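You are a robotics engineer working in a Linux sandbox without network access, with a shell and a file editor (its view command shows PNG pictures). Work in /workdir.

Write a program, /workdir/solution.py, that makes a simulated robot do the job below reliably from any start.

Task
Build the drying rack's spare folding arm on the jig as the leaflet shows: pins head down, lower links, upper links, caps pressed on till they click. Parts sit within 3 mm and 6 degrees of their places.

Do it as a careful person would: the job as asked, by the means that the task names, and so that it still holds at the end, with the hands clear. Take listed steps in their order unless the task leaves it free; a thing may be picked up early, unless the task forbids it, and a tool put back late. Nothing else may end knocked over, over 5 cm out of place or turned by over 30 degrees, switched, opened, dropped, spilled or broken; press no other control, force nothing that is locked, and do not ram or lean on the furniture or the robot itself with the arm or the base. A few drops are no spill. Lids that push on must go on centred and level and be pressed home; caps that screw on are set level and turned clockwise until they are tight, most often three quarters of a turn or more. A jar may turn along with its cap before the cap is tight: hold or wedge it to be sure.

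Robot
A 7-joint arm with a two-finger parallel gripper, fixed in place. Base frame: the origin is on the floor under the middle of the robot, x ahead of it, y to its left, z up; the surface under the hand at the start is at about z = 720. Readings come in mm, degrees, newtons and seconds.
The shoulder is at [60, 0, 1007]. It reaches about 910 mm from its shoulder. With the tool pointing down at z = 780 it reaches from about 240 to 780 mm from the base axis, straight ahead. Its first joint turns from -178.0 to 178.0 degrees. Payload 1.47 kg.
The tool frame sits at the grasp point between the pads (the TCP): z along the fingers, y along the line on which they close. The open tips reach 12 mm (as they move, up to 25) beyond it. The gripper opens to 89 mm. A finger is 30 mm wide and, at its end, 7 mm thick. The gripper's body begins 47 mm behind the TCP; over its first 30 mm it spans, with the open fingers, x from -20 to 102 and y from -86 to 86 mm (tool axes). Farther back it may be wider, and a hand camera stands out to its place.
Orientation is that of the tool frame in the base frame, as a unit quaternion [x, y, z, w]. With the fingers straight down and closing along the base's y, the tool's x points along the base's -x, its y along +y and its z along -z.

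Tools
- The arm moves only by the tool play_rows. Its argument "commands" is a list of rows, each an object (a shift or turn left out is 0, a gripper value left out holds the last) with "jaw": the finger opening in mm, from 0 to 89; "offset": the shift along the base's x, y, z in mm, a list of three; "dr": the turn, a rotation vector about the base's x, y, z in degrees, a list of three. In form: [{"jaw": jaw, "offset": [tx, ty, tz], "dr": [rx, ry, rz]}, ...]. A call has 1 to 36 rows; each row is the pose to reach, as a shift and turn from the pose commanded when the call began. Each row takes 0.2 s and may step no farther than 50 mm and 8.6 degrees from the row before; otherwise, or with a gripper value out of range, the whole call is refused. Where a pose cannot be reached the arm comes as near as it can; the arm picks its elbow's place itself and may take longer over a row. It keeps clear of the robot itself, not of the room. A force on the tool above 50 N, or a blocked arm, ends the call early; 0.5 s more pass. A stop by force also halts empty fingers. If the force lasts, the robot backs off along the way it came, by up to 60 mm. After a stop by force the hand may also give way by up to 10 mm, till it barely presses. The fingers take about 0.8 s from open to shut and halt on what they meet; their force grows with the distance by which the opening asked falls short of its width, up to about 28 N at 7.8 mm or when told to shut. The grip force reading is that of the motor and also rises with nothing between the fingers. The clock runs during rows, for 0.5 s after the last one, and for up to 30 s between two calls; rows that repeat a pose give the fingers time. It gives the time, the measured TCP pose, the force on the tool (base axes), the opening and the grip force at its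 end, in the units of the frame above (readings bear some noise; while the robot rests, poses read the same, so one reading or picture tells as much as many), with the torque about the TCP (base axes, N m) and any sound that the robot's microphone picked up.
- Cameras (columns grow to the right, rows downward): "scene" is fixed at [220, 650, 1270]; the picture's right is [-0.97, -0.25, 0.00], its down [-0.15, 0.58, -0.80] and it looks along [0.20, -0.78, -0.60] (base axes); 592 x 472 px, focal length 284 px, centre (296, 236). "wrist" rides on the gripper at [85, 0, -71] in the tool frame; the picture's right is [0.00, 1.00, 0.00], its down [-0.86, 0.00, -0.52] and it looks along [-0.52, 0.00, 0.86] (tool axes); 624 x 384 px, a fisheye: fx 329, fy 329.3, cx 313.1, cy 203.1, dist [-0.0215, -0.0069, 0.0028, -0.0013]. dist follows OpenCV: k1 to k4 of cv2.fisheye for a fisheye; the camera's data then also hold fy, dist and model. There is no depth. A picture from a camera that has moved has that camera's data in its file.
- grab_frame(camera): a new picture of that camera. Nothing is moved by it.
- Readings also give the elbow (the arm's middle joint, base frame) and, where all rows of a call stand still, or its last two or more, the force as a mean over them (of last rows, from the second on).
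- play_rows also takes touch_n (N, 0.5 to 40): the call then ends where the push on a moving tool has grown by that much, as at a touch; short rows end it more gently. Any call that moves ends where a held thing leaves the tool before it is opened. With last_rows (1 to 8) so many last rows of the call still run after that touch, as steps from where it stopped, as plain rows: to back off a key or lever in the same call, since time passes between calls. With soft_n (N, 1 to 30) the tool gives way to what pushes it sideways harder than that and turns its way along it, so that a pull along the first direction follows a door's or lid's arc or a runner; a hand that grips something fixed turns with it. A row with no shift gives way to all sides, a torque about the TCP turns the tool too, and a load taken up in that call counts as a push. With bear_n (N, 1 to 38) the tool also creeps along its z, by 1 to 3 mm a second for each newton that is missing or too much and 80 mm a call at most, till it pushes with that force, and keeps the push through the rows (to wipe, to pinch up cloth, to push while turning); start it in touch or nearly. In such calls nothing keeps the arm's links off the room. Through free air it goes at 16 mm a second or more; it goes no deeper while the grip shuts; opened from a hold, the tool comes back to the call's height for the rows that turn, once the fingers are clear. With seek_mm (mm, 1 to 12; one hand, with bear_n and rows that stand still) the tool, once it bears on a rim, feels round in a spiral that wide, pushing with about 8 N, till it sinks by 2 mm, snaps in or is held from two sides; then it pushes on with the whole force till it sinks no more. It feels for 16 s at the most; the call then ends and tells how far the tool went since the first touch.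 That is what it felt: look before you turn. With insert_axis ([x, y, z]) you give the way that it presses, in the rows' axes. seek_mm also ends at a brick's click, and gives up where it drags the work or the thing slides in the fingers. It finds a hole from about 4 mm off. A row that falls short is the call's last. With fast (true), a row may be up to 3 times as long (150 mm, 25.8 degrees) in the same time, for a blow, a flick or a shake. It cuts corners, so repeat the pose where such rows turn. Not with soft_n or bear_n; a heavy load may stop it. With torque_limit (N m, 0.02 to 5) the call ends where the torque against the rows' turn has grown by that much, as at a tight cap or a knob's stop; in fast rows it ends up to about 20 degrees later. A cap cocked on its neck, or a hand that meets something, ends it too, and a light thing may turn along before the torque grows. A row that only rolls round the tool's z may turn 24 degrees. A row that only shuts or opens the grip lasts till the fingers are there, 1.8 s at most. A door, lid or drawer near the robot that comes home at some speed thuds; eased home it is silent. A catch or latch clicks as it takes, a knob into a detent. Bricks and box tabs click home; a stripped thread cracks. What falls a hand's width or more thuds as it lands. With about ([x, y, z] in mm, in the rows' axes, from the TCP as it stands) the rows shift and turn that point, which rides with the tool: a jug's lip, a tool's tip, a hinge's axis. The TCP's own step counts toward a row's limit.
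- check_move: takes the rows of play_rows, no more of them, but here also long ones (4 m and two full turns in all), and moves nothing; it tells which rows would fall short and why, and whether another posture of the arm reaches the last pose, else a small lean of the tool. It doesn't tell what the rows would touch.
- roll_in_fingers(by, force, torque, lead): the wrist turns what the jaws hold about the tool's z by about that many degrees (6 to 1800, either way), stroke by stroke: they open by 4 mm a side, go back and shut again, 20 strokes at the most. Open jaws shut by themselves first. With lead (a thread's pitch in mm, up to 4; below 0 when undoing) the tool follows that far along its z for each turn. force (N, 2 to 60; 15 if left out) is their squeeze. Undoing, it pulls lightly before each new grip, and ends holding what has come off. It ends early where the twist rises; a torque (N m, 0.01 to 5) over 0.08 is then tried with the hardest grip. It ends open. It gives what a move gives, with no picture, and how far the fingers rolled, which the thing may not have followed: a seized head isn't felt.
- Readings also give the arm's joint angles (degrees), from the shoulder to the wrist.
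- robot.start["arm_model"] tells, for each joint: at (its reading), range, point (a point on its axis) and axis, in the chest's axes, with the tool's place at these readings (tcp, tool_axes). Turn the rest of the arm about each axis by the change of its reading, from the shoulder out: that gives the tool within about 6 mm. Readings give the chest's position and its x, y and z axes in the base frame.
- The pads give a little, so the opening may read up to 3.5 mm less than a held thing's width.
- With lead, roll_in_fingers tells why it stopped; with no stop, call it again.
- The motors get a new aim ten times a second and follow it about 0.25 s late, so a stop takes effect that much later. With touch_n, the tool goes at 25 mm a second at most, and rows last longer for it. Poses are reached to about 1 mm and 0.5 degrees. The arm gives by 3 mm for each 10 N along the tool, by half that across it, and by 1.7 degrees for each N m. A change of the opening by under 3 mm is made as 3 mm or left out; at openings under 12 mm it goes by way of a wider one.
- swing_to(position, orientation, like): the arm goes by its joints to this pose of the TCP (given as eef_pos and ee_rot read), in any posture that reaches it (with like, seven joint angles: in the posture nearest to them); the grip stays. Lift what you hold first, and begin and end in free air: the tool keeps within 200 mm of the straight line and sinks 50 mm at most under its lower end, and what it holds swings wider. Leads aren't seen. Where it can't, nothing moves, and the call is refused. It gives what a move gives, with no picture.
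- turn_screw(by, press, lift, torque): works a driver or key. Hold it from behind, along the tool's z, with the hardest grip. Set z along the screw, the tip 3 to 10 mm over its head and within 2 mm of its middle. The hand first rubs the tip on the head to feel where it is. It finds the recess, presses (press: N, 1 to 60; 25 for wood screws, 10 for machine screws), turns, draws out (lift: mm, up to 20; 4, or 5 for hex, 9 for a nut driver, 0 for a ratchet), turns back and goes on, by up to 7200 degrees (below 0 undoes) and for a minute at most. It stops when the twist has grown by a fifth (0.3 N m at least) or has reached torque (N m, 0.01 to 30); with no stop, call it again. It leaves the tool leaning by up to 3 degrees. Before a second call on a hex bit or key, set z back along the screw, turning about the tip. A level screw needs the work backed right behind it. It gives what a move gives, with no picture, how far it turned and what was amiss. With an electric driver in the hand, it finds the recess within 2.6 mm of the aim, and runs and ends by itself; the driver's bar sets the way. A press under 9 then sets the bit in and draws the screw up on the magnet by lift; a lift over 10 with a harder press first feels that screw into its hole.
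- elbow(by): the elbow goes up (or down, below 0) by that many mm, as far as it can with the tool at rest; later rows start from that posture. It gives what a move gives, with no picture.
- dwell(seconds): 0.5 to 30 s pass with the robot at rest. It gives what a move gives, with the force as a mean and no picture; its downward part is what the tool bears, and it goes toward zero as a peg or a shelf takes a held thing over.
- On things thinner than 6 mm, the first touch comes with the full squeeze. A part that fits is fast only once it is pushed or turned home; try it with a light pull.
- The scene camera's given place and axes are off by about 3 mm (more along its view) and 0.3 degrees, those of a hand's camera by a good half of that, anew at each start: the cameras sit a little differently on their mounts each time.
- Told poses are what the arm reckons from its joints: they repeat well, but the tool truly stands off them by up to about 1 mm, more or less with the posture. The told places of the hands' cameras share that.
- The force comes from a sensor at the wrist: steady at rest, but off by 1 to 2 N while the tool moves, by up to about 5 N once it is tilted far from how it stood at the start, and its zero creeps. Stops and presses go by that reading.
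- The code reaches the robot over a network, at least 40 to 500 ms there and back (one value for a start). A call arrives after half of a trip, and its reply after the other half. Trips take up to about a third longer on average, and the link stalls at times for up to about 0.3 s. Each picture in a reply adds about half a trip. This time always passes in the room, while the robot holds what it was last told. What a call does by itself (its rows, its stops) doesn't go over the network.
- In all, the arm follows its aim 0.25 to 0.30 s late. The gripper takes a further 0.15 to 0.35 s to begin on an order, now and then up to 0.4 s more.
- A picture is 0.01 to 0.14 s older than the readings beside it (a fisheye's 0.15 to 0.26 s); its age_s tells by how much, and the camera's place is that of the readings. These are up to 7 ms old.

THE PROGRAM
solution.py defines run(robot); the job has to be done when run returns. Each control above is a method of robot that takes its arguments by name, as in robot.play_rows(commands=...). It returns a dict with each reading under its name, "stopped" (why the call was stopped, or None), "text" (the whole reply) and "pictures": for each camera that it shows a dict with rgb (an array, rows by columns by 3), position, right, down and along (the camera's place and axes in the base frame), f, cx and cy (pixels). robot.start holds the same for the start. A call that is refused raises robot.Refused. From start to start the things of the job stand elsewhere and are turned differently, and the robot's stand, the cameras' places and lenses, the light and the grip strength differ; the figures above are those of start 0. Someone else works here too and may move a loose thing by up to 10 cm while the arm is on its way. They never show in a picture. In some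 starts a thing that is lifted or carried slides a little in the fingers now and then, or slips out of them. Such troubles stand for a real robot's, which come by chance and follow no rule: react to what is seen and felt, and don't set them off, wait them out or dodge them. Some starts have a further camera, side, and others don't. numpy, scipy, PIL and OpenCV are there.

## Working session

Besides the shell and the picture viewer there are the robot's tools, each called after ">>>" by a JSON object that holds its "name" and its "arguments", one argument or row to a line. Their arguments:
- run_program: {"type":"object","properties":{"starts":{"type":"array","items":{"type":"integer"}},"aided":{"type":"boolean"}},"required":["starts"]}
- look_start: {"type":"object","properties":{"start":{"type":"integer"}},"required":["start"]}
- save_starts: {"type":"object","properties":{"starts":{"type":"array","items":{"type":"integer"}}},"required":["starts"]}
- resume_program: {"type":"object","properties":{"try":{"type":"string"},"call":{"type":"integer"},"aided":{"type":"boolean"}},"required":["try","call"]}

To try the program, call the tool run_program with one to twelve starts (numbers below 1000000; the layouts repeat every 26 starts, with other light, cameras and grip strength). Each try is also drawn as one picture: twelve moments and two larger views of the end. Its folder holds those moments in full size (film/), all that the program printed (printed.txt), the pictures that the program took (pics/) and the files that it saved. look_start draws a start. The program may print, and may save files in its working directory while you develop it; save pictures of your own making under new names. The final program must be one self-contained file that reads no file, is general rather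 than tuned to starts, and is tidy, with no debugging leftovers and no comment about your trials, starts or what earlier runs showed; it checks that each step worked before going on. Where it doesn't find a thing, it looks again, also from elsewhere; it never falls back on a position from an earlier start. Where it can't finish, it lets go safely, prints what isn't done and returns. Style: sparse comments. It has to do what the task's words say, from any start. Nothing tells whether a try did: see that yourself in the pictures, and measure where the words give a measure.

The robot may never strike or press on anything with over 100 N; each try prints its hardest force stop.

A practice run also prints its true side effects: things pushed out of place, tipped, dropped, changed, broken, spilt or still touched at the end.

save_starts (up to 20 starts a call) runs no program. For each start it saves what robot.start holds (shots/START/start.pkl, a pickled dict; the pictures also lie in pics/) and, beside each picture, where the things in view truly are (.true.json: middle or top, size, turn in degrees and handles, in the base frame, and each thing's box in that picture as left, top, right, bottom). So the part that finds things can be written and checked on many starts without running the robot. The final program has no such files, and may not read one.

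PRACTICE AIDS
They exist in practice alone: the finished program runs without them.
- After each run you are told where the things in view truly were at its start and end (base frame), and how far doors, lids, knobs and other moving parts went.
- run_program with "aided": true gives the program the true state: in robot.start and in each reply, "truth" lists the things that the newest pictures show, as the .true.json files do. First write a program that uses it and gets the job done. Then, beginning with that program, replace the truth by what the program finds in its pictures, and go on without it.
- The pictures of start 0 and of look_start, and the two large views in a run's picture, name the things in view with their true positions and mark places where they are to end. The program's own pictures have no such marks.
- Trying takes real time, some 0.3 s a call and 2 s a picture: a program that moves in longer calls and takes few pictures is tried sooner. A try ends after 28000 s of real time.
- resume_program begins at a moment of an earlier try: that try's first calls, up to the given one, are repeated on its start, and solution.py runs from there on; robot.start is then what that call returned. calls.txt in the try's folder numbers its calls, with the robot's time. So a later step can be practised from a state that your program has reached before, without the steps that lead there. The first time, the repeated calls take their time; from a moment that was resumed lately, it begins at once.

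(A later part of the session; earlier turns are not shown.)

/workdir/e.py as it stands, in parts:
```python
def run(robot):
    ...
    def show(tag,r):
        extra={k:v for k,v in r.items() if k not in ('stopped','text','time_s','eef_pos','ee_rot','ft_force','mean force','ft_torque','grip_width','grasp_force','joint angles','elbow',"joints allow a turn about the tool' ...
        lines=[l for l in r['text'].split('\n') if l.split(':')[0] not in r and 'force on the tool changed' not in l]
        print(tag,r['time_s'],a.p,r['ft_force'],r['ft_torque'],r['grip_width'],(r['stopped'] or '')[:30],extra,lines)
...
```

```bash
mkdir -p /workdir/src && cd /workdir && cat > src/a_head.py <<'E'
"""Builds the drying rack's spare folding arm on its jig: pins, lower links, upper links, caps.

Lengths are in mm and angles in degrees, in the base frame unless named otherwise.
"""
from dataclasses import dataclass

import cv2
import numpy as np
from scipy import ndimage
from scipy.optimize import least_squares
from scipy.spatial.transform import Rotation

TABLE, BOARD_TOP, JIG_TOP, RAIL_TOP, SOCKET_TOP = 720., 729., 732., 741., 752.
SOCKET_DEPTH, SOCKET_OUTER, SOCKET_INNER = 6., 14., 8.5
SOCKETS = np.array([[55., 0, 0], [0, 60, 0], [0, -60, 0], [-55, 0, 0]])
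JIG_HALF, BOARD_HALF = (80., 150.), (100., 115.)
PITCH, LINK_HALF, LINK_THICK, LINK_HOLE = 81.4, 10., 5., 4.5
RAIL_OFFSET, RAIL_HALF = 53., 4.5
PIN, CAP, LINK = 'pin', 'cap', 'link'
# Coaxial cylinders (from, to, radius), measured from the middle along the axis that points up when assembled.
SHAPES = {PIN: [(-13., -7., 7.9), (-7., 13., 3.9)], CAP: [(-7., 7., 9.4)]}
LYING = {PIN: (103., 5.8), CAP: (90., 9.4)}

PAD_HALF, PAD_THICK, PAD_REACH = 15., 7., 25.
CAMERA = np.array([85., 0, -70])
HOVER, TRAVEL = 812., 835.
UP = np.array([0., 0, 1])


def unit(v):
    v = np.asarray(v, float)
    return v / np.maximum(np.linalg.norm(v, axis=-1, keepdims=True), 1e-9)


def turn(vector):
    return Rotation.from_rotvec(np.radians(vector)).as_matrix()


def heading(yaw):
    a = np.radians(yaw)
    return np.stack([np.cos(a), np.sin(a), 0 * a], -1)


def yaw_of(v):
    return float(np.degrees(np.arctan2(v[1], v[0])))


def angle(a, b):
    return float(np.degrees(np.arccos(np.clip(unit(a) @ unit(b), -1, 1))))


def wrap(a):
    return (a + 180) % 360 - 180


def apart(a, b):
    return float(np.hypot(a[0] - b[0], a[1] - b[1]))


def at(p, z):
    return np.array([p[0], p[1], z], float)


def hand(yaw, tilt=0.):
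    """Fingers down with the camera towards yaw; a positive tilt raises the camera's side."""
    return turn([0, 0, yaw]) @ turn([0, -tilt, 0]) @ np.diag([1., -1, -1])


def box_points(xs, ys, zs):
    return np.stack(np.meshgrid(xs, ys, zs), -1).reshape(-1, 3).astype(float)


@dataclass(eq=False)
class Part:
    """A loose part. A link's centre lies on its top face and its axis points to its square end."""
    kind: str
    centre: np.ndarray
    axis: np.ndarray = None
    score: float = 0.
    failures: int = 0

    @property
    def tilt(self):
        return angle(self.axis, UP)


@dataclass
class Plate:
    centre: np.ndarray
    yaw: float

    def place(self, local):
        return self.centre + np.asarray(local) @ turn([0, 0, self.yaw]).T

    def local(self, points):
        return (points - self.centre) @ turn([0, 0, self.yaw])


E
cat > src/b_view.py <<'E'
class View:
    """A wrist picture as log colours (yellow, red, light, white), read at points in the room."""

    def __init__(self, picture, tcp, rotation, opening, mount):
        self.picture, self.tcp, self.rotation, self.mount = picture, tcp, rotation, mount
        self.axes = np.array([picture['right'], picture['down'], picture['along']], float)
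        rgb = cv2.GaussianBlur(picture['rgb'].astype(np.float32), (0, 0), .7)
        r, g, b = np.moveaxis(np.log(rgb + 6), 2, 0)
        self.colour = np.dstack([(r + g) / 2 - b, r - g, (r + g + b) / 3, np.minimum(np.minimum(r, g), b)])
        self.gleam = np.clip(np.minimum(rgb[..., :2].min(2) - 215, rgb[..., 1] - rgb[..., 2] - 15) / 15, 0, 1)
        self.clear = self.unmasked(opening)

    @property
    def eye(self):
        return self.picture['position'] + self.mount[:3] @ self.axes

    def unmasked(self, opening):
        height, width = self.colour.shape[:2]
        rows, cols = np.ogrid[:height, :width]
        mask = (np.hypot(cols - width / 2, rows - height / 2) < .54 * width).astype(np.uint8)
        mask[[0, 1, -2, -1]] = mask[:, [0, 1, -2, -1]] = 0
        reach = PAD_REACH - max(0., opening - 20) ** 2.4 / 2050
        for side in (-1, 1):
            for thick, low, high in ((9, 2, -22), (16, -19, -45), (36, -32, -60)):
                ys = side * (opening / 2 + np.array([-2, thick]))
                corners = box_points([-17, 17], ys, [reach + low, reach + high])
                pixels = self.project(self.tcp + corners @ self.rotation.T)
                cv2.fillConvexPoly(mask, cv2.convexHull(pixels.astype(np.int32)), 0)
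        return mask.astype(np.float32)

    def project(self, points):
        pic = self.picture
        c = ((points - self.eye) @ (self.axes.T @ turn(self.mount[3:]))).astype(np.float32)
        radius = np.maximum(np.hypot(c[..., 0], c[..., 1]), 1e-6)
        t = np.minimum(np.arctan2(radius, c[..., 2]), 1.4)
        k, t2 = [float(d) for d in pic['dist']], t * t
        scale = t * (1 + t2 * (k[0] + t2 * (k[1] + t2 * (k[2] + t2 * k[3])))) / radius
        return np.stack([pic['f'] * scale * c[..., 0] + pic['cx'] - .5,
                         pic['fy'] * scale * c[..., 1] + pic['cy'] - .5], -1)

    def read(self, points, image=None):
        """The image's values at rows of points, and whether each point can be seen."""
        pixels = self.project(points).astype(np.float32)
        values = cv2.remap(self.colour if image is None else image, pixels, None, cv2.INTER_LINEAR,
                           borderMode=cv2.BORDER_REPLICATE)
        return values, cv2.remap(self.clear, pixels, None, cv2.INTER_NEAREST) > .5

    def brass(self, wood):
        return np.maximum(np.clip((self.colour[..., 0] - wood[0] - .05) / .3, 0, 1), self.gleam).astype(np.float32)


class Grid:
    """A level raster of the work area."""

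    def __init__(self, low, high, step):
        self.low, self.step = np.array(low[:2], float), step
        xs, ys = (np.arange(low[i], high[i], step) for i in (0, 1))
        self.xy = np.stack(np.meshgrid(xs, ys, indexing='ij'), -1)

    def points(self, z):
        return np.dstack([self.xy, np.full(self.xy.shape[:2], z)])

    def lookup(self, image, points):
        index = np.rint((points[..., :2] - self.low) / self.step).astype(int)
        return image[np.clip(index[..., 0], 0, image.shape[0] - 1), np.clip(index[..., 1], 0, image.shape[1] - 1)]

    def ring(self, inner, outer):
        n = int(outer / self.step) + 1
        r = np.hypot(*np.ogrid[-n:n + 1, -n:n + 1]) * self.step
        return ((r >= inner) & (r <= outer)).astype(np.uint8)

    def mean(self, image, inner, outer):
        kernel = self.ring(inner, outer).astype(np.float32)
        return cv2.filter2D(image, -1, kernel / kernel.sum())

    def peaks(self, score, least, spacing):
        tops = (score >= cv2.dilate(score, self.ring(0, spacing))) & (score > least)
        return sorted(zip(score[tops], self.xy[tops]), key=lambda peak: -peak[0])


def climb(score, start, spread, reach, rounds=10, count=120):
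    """Maximises score(poses, reach) by a shrinking random search; reach is the edge probe's length."""
    rng = np.random.default_rng(0)
    best, spread = np.array(start, float), np.array(spread, float)
    for probe in np.geomspace(*reach, rounds):
        poses = best + rng.normal(size=(count, len(best))) * spread
        poses[0] = best
        elite = poses[np.argsort(-score(poses, probe))[:count // 10]]
        best, spread = elite.mean(0), .3 * spread + .7 * elite.std(0)
    return best, float(score(best[None], reach[1])[0])


def edge_score(view, outline, reach, image=None):
    """How well the picture shows edges along outlines (points, outward normals, weights) of something pale,
    or of whatever is high in the given image."""
    points, normals, weights = outline
    inner, seen_inner = view.read(points - reach * normals, image)
    outer, seen_outer = view.read(points + reach * normals, image)
    step = inner - outer
    if image is None:
        size = np.sqrt(4 * step[..., 0] ** 2 + 6 * step[..., 1] ** 2 + step[..., 2] ** 2)
        step = size / (size + .2) * np.where(step[..., 3] > -.02, 1, .35)
    weights = np.broadcast_to(weights, step.shape)
    seen = weights * (seen_inner & seen_outer)
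    return (step * seen).sum(1) / np.maximum(seen.sum(1), .5 * weights.sum(1))


def round_outline(kind, centres, axes, eye):
    """Outlines of pins or caps, as seen from eye."""
    centres, axes = centres[:, None], unit(axes)[:, None]
    sight = unit(eye - centres)
    facing = (sight * axes).sum(-1, keepdims=True)
    near = unit(sight - facing * axes + 1e-6)
    across, along = np.cross(axes, near), unit(axes - facing * sight + 1e-6)
    side_on = np.sqrt(np.maximum(1 - facing ** 2, 1e-6))
    phi = np.radians(np.linspace(-80, 80, 9))[:, None]
    arc = np.hypot(np.cos(phi), facing * np.sin(phi)) * np.pi / 9
    pieces = []
    for n, (low, high, radius) in enumerate(SHAPES[kind]):
        found = []
        for end, height in ((-1, low), (1, high))[n:]:
            rim = radius - 1.1 * n
            for half in (1, -1) if kind == CAP else (1,):
                radial = np.sin(phi) * across - half * np.where(end * facing > 0, 1, -1) * np.cos(phi) * near
                normal = unit(half * end * np.cos(phi) * along + abs(facing) * np.sin(phi) * across)
                shown = 1 if half == 1 else np.clip(3 * end * facing, 0, .7)
                found.append((centres + height * axes + rim * radial, normal, rim * arc * shown))
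        heights = np.linspace(low + 1, high - 1 - 2 * n, int((high - low) / 2.5))[:, None]
        for side in (-1, 1):
            line = centres + heights * axes + side * radius * across
            found.append((line, np.broadcast_to(side * across, line.shape), 2.5 * side_on + 0 * heights))
        points, normals, weights = (np.concatenate(item, 1) for item in zip(*found))
        for low, high, radius in SHAPES[kind][:n] + SHAPES[kind][n + 1:]:
            offset = points + .5 * normals - centres
            a, b = (offset * along).sum(-1, keepdims=True), (offset * across).sum(-1, keepdims=True)
            beyond = (a - np.clip(a, low * side_on, high * side_on)) / np.maximum(abs(facing), .05)
            weights = weights * (np.hypot(beyond, b) > radius)
        pieces.append((points, normals, weights[..., 0]))
    return [np.concatenate(item, 1) for item in zip(*pieces)]


def circle(centre, radius, count, outward=1, span=(0, 360)):
    normals = heading(np.linspace(*span, count, endpoint=False) + (span[1] - span[0]) / count / 2)
    return np.asarray(centre) + radius * normals, outward * normals


def segment(a, b, normal, count):
    return np.linspace(a, b, count), np.tile(np.array(normal, float), (count, 1))


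def joined(*curves):
    return [np.concatenate(item) for item in zip(*curves)]


def rectangle(half, z=0., outward=1):
    x, y = half
    return joined(*(segment([s * x, 5 - y, z], [s * x, y - 5, z], [s * outward, 0, 0], 16) for s in (-1, 1)),
                  *(segment([5 - x, s * y, z], [x - 5, s * y, z], [0, s * outward, 0], 16) for s in (-1, 1)))


def socket_outline(centre):
    return joined(circle(centre, SOCKET_OUTER, 20), circle(centre, SOCKET_INNER, 12, -1))


JIG_OUTLINE = joined(*(socket_outline(s) for s in SOCKETS), rectangle(JIG_HALF, JIG_TOP - SOCKET_TOP, -1))
LINK_OUTLINE = joined(*(circle([x, 0, 0], LINK_HOLE, 12, -1) for x in (-PITCH, 0, PITCH)),
                      *(segment([-PITCH, s * LINK_HALF, 0], [PITCH, s * LINK_HALF, 0], [0, s, 0], 20) for s in (-1, 1)),
                      *(circle([s * PITCH, 0, 0], LINK_HALF, 3, span=(70 - 90 * s, 110 - 90 * s)) for s in (-1, 1)))


def flat_score(views, outline):
    """Scores a rigid outline at poses (x, y, z, yaw) or (x, y, z, yaw, rise of its x axis)."""
    def score(poses, reach):
        rise = poses[:, 4] if poses.shape[1] > 4 else 0 * poses[:, 3]
        frames = Rotation.from_euler('yz', np.c_[-rise, poses[:, 3]], degrees=True).as_matrix().transpose(0, 2, 1)
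        placed = poses[:, None, :3] + outline[0] @ frames, outline[1] @ frames, 1.
        return np.mean([edge_score(view, placed, reach) for view in views], 0)
    return score


def round_score(views, kind, wood):
    images = [view.brass(wood) if kind == PIN else None for view in views]

    def score(poses, reach):
        return np.mean([edge_score(view, round_outline(kind, poses[:, :3], poses[:, 3:], view.eye), reach, image)
                        for view, image in zip(views, images)], 0)
    return score


def fit_round(views, kind, near, wood, levels=(TABLE, BOARD_TOP, JIG_TOP)):
    """The pose of the pin or cap near a point: standing, lying or leaning."""
    score, rng, count = round_score(views, kind, wood), np.random.default_rng(0), 700
    lying_tilt, lying_height = LYING[kind]
    fits = []
    for tilt, height, tries in ((0, SHAPES[kind][-1][1], 1), (lying_tilt, lying_height, 3), (50, 13, 1)):
        centres = np.c_[near[:2] + rng.normal(size=(count, 2)) * 3.5, rng.choice(levels, count) + height]
        axes = heading(rng.uniform(0, 360, count)) * np.sin(np.radians(tilt)) + UP * np.cos(np.radians(tilt))
        poses = np.c_[centres, axes]
        poses = poses[np.argsort(-score(poses, 2.))]
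        for _ in range(tries):
            pose, value = climb(score, poses[0], [1.3] * 3 + [.13] * 3, (1.8, .6))
            fits.append((value, pose))
            poses = poses[poses[:, 3:] @ poses[0, 3:] < .85]
    pose, value = climb(score, max(fits, key=lambda fit: fit[0])[1], [.5] * 3 + [.05] * 3, (.8, .6), 8)
    return Part(kind, pose[:3], unit(pose[3:]), value)


def hole_darkness(view, cap, end):
    """How much darker the middle of one end of a cap is than its rim; the upper half is the one to trust."""
    axis = end * cap.axis
    high = unit(UP - axis[2] * axis) if abs(axis[2]) < .9 else unit(np.cross(axis, [1, 0, 0]))
    phi = np.radians(np.linspace(-70, 70, 9))[:, None]
    radial = np.cos(phi) * high + np.sin(phi) * np.cross(axis, high)
    colour, _ = view.read(cap.centre + 7 * axis + np.array([1., 2.2, 6, 7.2])[:, None, None] * radial)
    return float(np.median(colour[2:, :, 2]) - np.median(colour[:2, :, 2]))


def spot(view, kind, grid, wood):
    """A map of how much each place of the grid looks like a pin or a cap."""
    points = grid.points(TABLE + 15)
    colour, seen = view.read(points)
    seen = cv2.erode(seen.astype(np.uint8), grid.ring(0, 9)) * (np.linalg.norm(points - view.eye, axis=2) < 480)
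    colour = colour - wood
    if kind == PIN:
        return grid.mean(np.clip(colour[..., 0] - .05, 0, .6), 0, 5) * seen
    face = grid.mean(colour, 4, 7)
    smooth = grid.mean(np.ascontiguousarray(colour[..., 3]), 0, 2.5)
    shifts = np.rint(heading(np.arange(0., 360, 30))[:, :2] * 16 / grid.step).astype(int)
    around = np.sort([np.roll(smooth, shift, (0, 1)) for shift in shifts], 0)[-3]
    tint = np.hypot(face[..., 0] + .2, 1.5 * (face[..., 1] + .1))
    return (face[..., 3] - around - 2 * np.maximum(tint - .12, 0)) * seen


E
cat > /tmp/t1.py <<'E'
import pickle,glob,sys,time
exec(open('src/a_head.py').read()+open('src/b_view.py').read())
np.set_printoptions(precision=2,suppress=True,linewidth=200)
def load(f):
    d=pickle.load(open(f,'rb')); mount=np.zeros(6)
    for x in d: x['v']=View(x['pic'],x['p'],x['R'],89,mount)
    g=Grid((300,-500),(700,500),4.)
    cs=[]
    for x in d[:5]:
        c,s=x['v'].read(g.points(720)); cs.append(c[s])
    c=np.concatenate(cs); c=c[c[:,0]>np.percentile(c[:,0],50)]
    return d,np.median(c,0).astype(np.float32),mount
if __name__=='__main__':
  for f in sorted(glob.glob('runs/00[67]*/data.pkl')):
    d,wood,mount=load(f); print(f,wood)
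    cl=[x for x in d if isinstance(x['tag'],dict) and x['tag']['name']!='flat link']
    for a,b in zip(cl[::2],cl[1::2]):
        t=a['tag'];kind=PIN if t['name']=='pivot pin' else CAP; c=np.array(t['centre'])
        g=Grid(c-45,c+45,1.); pk=[g.peaks(spot(x['v'],kind,g,wood),-.2,12) for x in(a,b)]
        pk=[min(p[:3],key=lambda q:apart(q[1],c)) if p else (0,c[:2]) for p in pk]
        t0=time.time(); p=fit_round([a['v'],b['v']],kind,(pk[0][1]+pk[1][1])/2,wood)
        tl=p.tilt if kind==PIN else min(p.tilt,180-p.tilt); tt=t['tilt'] if kind==PIN else min(t['tilt'],180-t['tilt'])
        bad=np.linalg.norm(p.centre-c)>3 or abs(tl-tt)>5 or min(pk[0][0],pk[1][0])<.15 or p.score<.4
        if bad or tt or t['tilt']: print('  ','!!' if bad else '  ',kind,t['tilt'],'spots %.2f %.0f %.2f %.0f'%(pk[0][0],apart(pk[0][1],c),pk[1][0],apart(pk[1][1],c)),p.centre-c,'tilt %.0f s %.2f t %.1f'%(tl,p.score,time.time()-t0),[[(round(float(unit(x['v'].eye-c)@p.axis*e),1),round(hole_darkness(x['v'],p,e),2)) for e in(1,-1) if unit(x['v'].eye-c)@p.axis*e>0] for x in(a,b)] if kind==CAP else '')
E
python3 /tmp/t1.py
```

```text
runs/006_start15/data.pkl [0.39 0.18 4.9  4.64]
   !! pin 0 spots 0.45 3 0.56 4 [-0.28 -5.58  1.26] tilt 28 s 0.51 t 0.2 
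   !! pin 102 spots 0.58 5 0.59 14 [2.53 4.34 8.95] tilt 13 s 0.48 t 0.2 
   !! cap 86 spots 0.78 2 0.72 1 [1.55 0.69 0.27] tilt 25 s 0.60 t 0.2 [[(0.7, 0.06)], [(1.0, 0.02)]]
runs/006_start18/data.pkl [0.36 0.18 5.07 4.82]
   !! pin 0 spots 0.58 1 0.56 3 [5.24 1.79 0.58] tilt 34 s 0.56 t 0.2 
   !! cap 0 spots 0.48 3 0.26 2 [-0.82 -0.29 -0.34] tilt 12 s 0.52 t 0.2 [[(0.9, -0.0)], [(0.9, 0.03)]]
   !! cap 0 spots 0.38 3 0.63 1 [-1.24  0.86 -1.33] tilt 10 s 0.58 t 0.2 [[(0.9, 0.06)], [(0.9, -0.02)]]
      pin 56 spots 0.60 7 0.50 5 [-0.2   0.06 -0.08] tilt 53 s 0.71 t 0.2 
   !! pin 0 spots 0.60 9 0.00 39 [-3.95 -8.25  6.74] tilt 45 s 0.20 t 0.2 
      cap 180 spots 0.41 1 0.46 1 [ 0.35 -0.75  1.26] tilt 2 s 0.61 t 0.2 [[(0.9, 1.46)], [(0.9, 1.36)]]
runs/007_start28/data.pkl [0.41 0.2  4.93 4.66]
   !! cap 0 spots 0.67 6 0.59 5 [ 0.07 -1.72  3.62] tilt 3 s 0.63 t 0.2 [[(0.9, -0.01)], [(0.9, 0.02)]]
   !! pin 0 spots 0.58 2 0.45 2 [-0.71  0.15  3.69] tilt 6 s 0.46 t 0.2 
   !! pin 103 spots 0.56 8 0.51 6 [1.23 0.39 4.95] tilt 102 s 0.79 t 0.2 
   !! cap 0 spots 0.41 0 0.41 3 [-0.86 -0.89  1.9 ] tilt 5 s 0.51 t 0.2 [[(0.9, 0.04)], [(0.9, -0.01)]]
   !! pin 0 spots 0.59 0 0.60 2 [ 0.42 -0.47  4.35] tilt 2 s 0.63 t 0.2 
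   !! cap 180 spots 0.49 1 0.30 2 [ 0.33 -1.17  3.7 ] tilt 4 s 0.62 t 0.2 [[(0.9, 1.32)], [(0.9, 1.49)]]
   !! pin 0 spots 0.59 2 0.60 2 [ 0.51 -0.62  2.91] tilt 0 s 0.61 t 0.2 
runs/007_start32/data.pkl [0.35 0.19 4.92 4.68]
      pin 102 spots 0.55 5 0.54 6 [-1.67 -0.5   0.69] tilt 105 s 0.58 t 0.2 
   !! cap 0 spots 0.44 3 0.27 1 [-1.79  1.66  0.93] tilt 17 s 0.43 t 0.2 [[(1.0, -0.04)], [(0.9, -0.04)]]
   !! cap 0 spots 0.36 2 0.38 1 [-0.99  0.6   0.23] tilt 14 s 0.50 t 0.2 [[(0.9, -0.05)], [(0.9, 0.01)]]
   !! cap 0 spots 0.93 4 0.79 3 [-0.01 -0.86  0.64] tilt 9 s 0.63 t 0.2 [[(0.9, 0.01)], [(0.9, -0.06)]]
runs/007_start34/data.pkl [0.3  0.14 4.87 4.66]
      pin 102 spots 0.56 6 0.55 6 [-0.28 -0.34  2.11] tilt 103 s 0.66 t 0.2 
   !! pin 0 spots 0.58 7 0.52 3 [-0.45 -0.64  3.17] tilt 1 s 0.62 t 0.2 
      pin 103 spots 0.60 13 0.49 8 [-0.16 -0.87  1.92] tilt 105 s 0.76 t 0.2 
   !! pin 0 spots 0.60 7 0.60 8 [ 0.05 -0.42  3.88] tilt 1 s 0.64 t 0.2 
runs/007_start36/data.pkl [0.36 0.18 4.93 4.69]
   !! cap 0 spots 0.55 1 0.52 4 [-1.97 -0.73 -5.38] tilt 3 s 0.60 t 0.2 [[(0.9, -0.03)], [(0.9, 0.03)]]
      pin 103 spots 0.54 6 0.55 11 [-0.58 -1.45 -2.1 ] tilt 103 s 0.61 t 0.2 
   !! pin 0 spots 0.59 6 0.55 3 [ 4.65  0.04 -3.21] tilt 36 s 0.53 t 0.2 
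   !! cap 0 spots 0.81 5 0.61 5 [-1.2  -1.9  -3.13] tilt 5 s 0.59 t 0.2 [[(0.9, -0.02)], [(0.9, 0.04)]]
   !! pin 103 spots 0.57 3 0.57 13 [0.1  4.46 7.62] tilt 12 s 0.44 t 0.2 
   !! cap 0 spots 0.43 5 0.55 4 [-0.07  0.83  5.17] tilt 57 s 0.47 t 0.2 [[(0.1, -0.09)], [(0.9, -0.01)]]
   !! pin 103 spots 0.59 17 0.49 10 [ 0.86 -2.34 -3.53] tilt 106 s 0.64 t 0.2 
   !! cap 0 spots 0.77 2 0.96 3 [ 0.92 -2.6  -3.6 ] tilt 7 s 0.58 t 0.2 [[(0.9, -0.03)], [(0.9, -0.0)]]
runs/007_start39/data.pkl [0.32 0.15 5.03 4.82]
   !! cap 0 spots 0.40 2 0.36 4 [-0.84  0.04 -2.32] tilt 10 s 0.53 t 0.2 [[(0.9, -0.0)], [(0.9, 0.01)]]
   !! cap 0 spots 0.65 5 0.82 3 [ 0.19 -0.22 -3.27] tilt 2 s 0.68 t 0.2 [[(0.9, 0.03)], [(0.9, -0.01)]]
   !! pin 0 spots 0.45 4 0.58 4 [ 5.76  0.45 -1.56] tilt 34 s 0.55 t 0.2 
   !! pin 103 spots 0.59 16 0.50 11 [ 7.67 -2.2   9.34] tilt 14 s 0.46 t 0.2 
      cap 180 spots 0.58 2 0.37 2 [0.31 1.73 2.05] tilt 0 s 0.65 t 0.2 [[(0.9, 1.14)], [(0.9, 1.64)]]
runs/007_start42/data.pkl [0.33 0.17 4.96 4.73]
   !! cap 88 spots 0.66 1 0.45 3 [-0.5   0.41  0.8 ] tilt 26 s 0.53 t 0.2 [[(1.0, -0.02)], [(0.7, -0.03)]]
   !! pin 0 spots 0.59 1 0.60 3 [ 0.96 -1.06  2.92] tilt 2 s 0.61 t 0.2 
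   !! pin 0 spots 0.60 3 0.60 2 [ 2.39 -3.6   0.14] tilt 27 s 0.57 t 0.2 
runs/007_start45/data.pkl [0.39 0.2  4.94 4.67]
   !! cap 0 spots 0.31 5 0.37 4 [-0.96  0.02 -3.17] tilt 6 s 0.48 t 0.2 [[(0.9, -0.02)], [(0.9, 0.0)]]
   !! cap 0 spots 0.38 5 0.39 4 [-1.15  0.05 -3.25] tilt 9 s 0.49 t 0.2 [[(0.9, -0.02)], [(0.9, -0.02)]]
      cap 86 spots 0.39 2 0.59 1 [ 0.29  0.1  -1.13] tilt 83 s 0.52 t 0.2 [[(0.0, 0.12)], [(0.6, 0.13)]]
   !! cap 0 spots 0.67 4 0.62 3 [ 1.01  0.88 -1.94] tilt 16 s 0.53 t 0.2 [[(0.9, -0.02)], [(0.7, 0.01)]]
runs/007_start46/data.pkl [0.29 0.13 5.11 4.91]
   !! cap 90 spots 0.24 3 0.28 2 [1.08 0.39 0.8 ] tilt 85 s 0.39 t 0.2 [[(0.0, 0.02)], [(0.6, 0.51)]]
   !! cap 0 spots 0.35 2 0.26 3 [-0.33  0.92 -0.26] tilt 14 s 0.46 t 0.2 [[(0.9, -0.03)], [(0.9, 0.01)]]
   !! pin 0 spots 0.52 1 0.57 3 [5.11 2.63 0.84] tilt 34 s 0.45 t 0.2 
runs/007_start47/data.pkl [0.33 0.13 5.14 4.92]
   !! cap 0 spots 0.36 4 0.38 7 [-4.39 -4.89  5.12] tilt 3 s 0.43 t 0.2 [[(0.9, -0.26)], [(0.9, -0.01)]]
   !! cap 0 spots 0.36 6 0.34 5 [-3.72 -3.96  2.05] tilt 5 s 0.43 t 0.2 [[(0.8, -0.15)], [(0.9, 0.01)]]
   !! pin 0 spots 0.58 6 0.51 5 [ -7.32  -6.45 -13.2 ] tilt 112 s 0.45 t 0.2 
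   !! pin 0 spots 0.51 4 0.59 6 [-3.53 -1.42  0.16] tilt 4 s 0.46 t 0.2 
   !! pin 103 spots 0.57 4 0.58 13 [4.2  0.49 4.33] tilt 24 s 0.38 t 0.2 
   !! cap 86 spots 0.52 4 0.70 7 [-6.41  0.11 -5.35] tilt 20 s 0.41 t 0.2 [[(0.7, -0.09)], [(0.9, -0.02)]]
   !! cap 0 spots 0.61 3 0.58 6 [ 2.79  1.16 -2.37] tilt 5 s 0.42 t 0.2 [[(0.9, -0.0)], [(0.8, -0.4)]]
   !! pin 103 spots 0.59 15 0.56 1 [ 2.88 -5.26  8.26] tilt 37 s 0.45 t 0.2 
runs/007_start51/data.pkl [0.38 0.18 5.12 4.86]
   !! cap 86 spots 0.22 6 0.42 1 [1.29 1.59 3.99] tilt 51 s 0.39 t 0.2 [[(0.7, 0.03)], [(0.2, -0.26)]]
   !! cap 0 spots 0.37 5 0.36 2 [ 1.81  1.43 -1.97] tilt 11 s 0.38 t 0.2 [[(0.9, -0.01)], [(0.9, 0.03)]]
   !! pin 0 spots 0.58 3 0.47 2 [1.79 1.67 0.39] tilt 6 s 0.42 t 0.2 
   !! pin 103 spots 0.55 12 0.57 14 [ 9.25 -0.73  4.52] tilt 30 s 0.38 t 0.2 
   !! pin 0 spots 0.60 5 0.59 4 [ 0.77  2.09 -2.2 ] tilt 1 s 0.49 t 0.2 
   !! cap 0 spots 0.66 3 0.56 4 [-0.99  1.37 -1.41] tilt 17 s 0.48 t 0.2 [[(0.9, -0.17)], [(0.9, -0.04)]]
   !! pin 0 spots 0.59 3 0.59 6 [-2.42  2.52  2.22] tilt 4 s 0.50 t 0.2 
```

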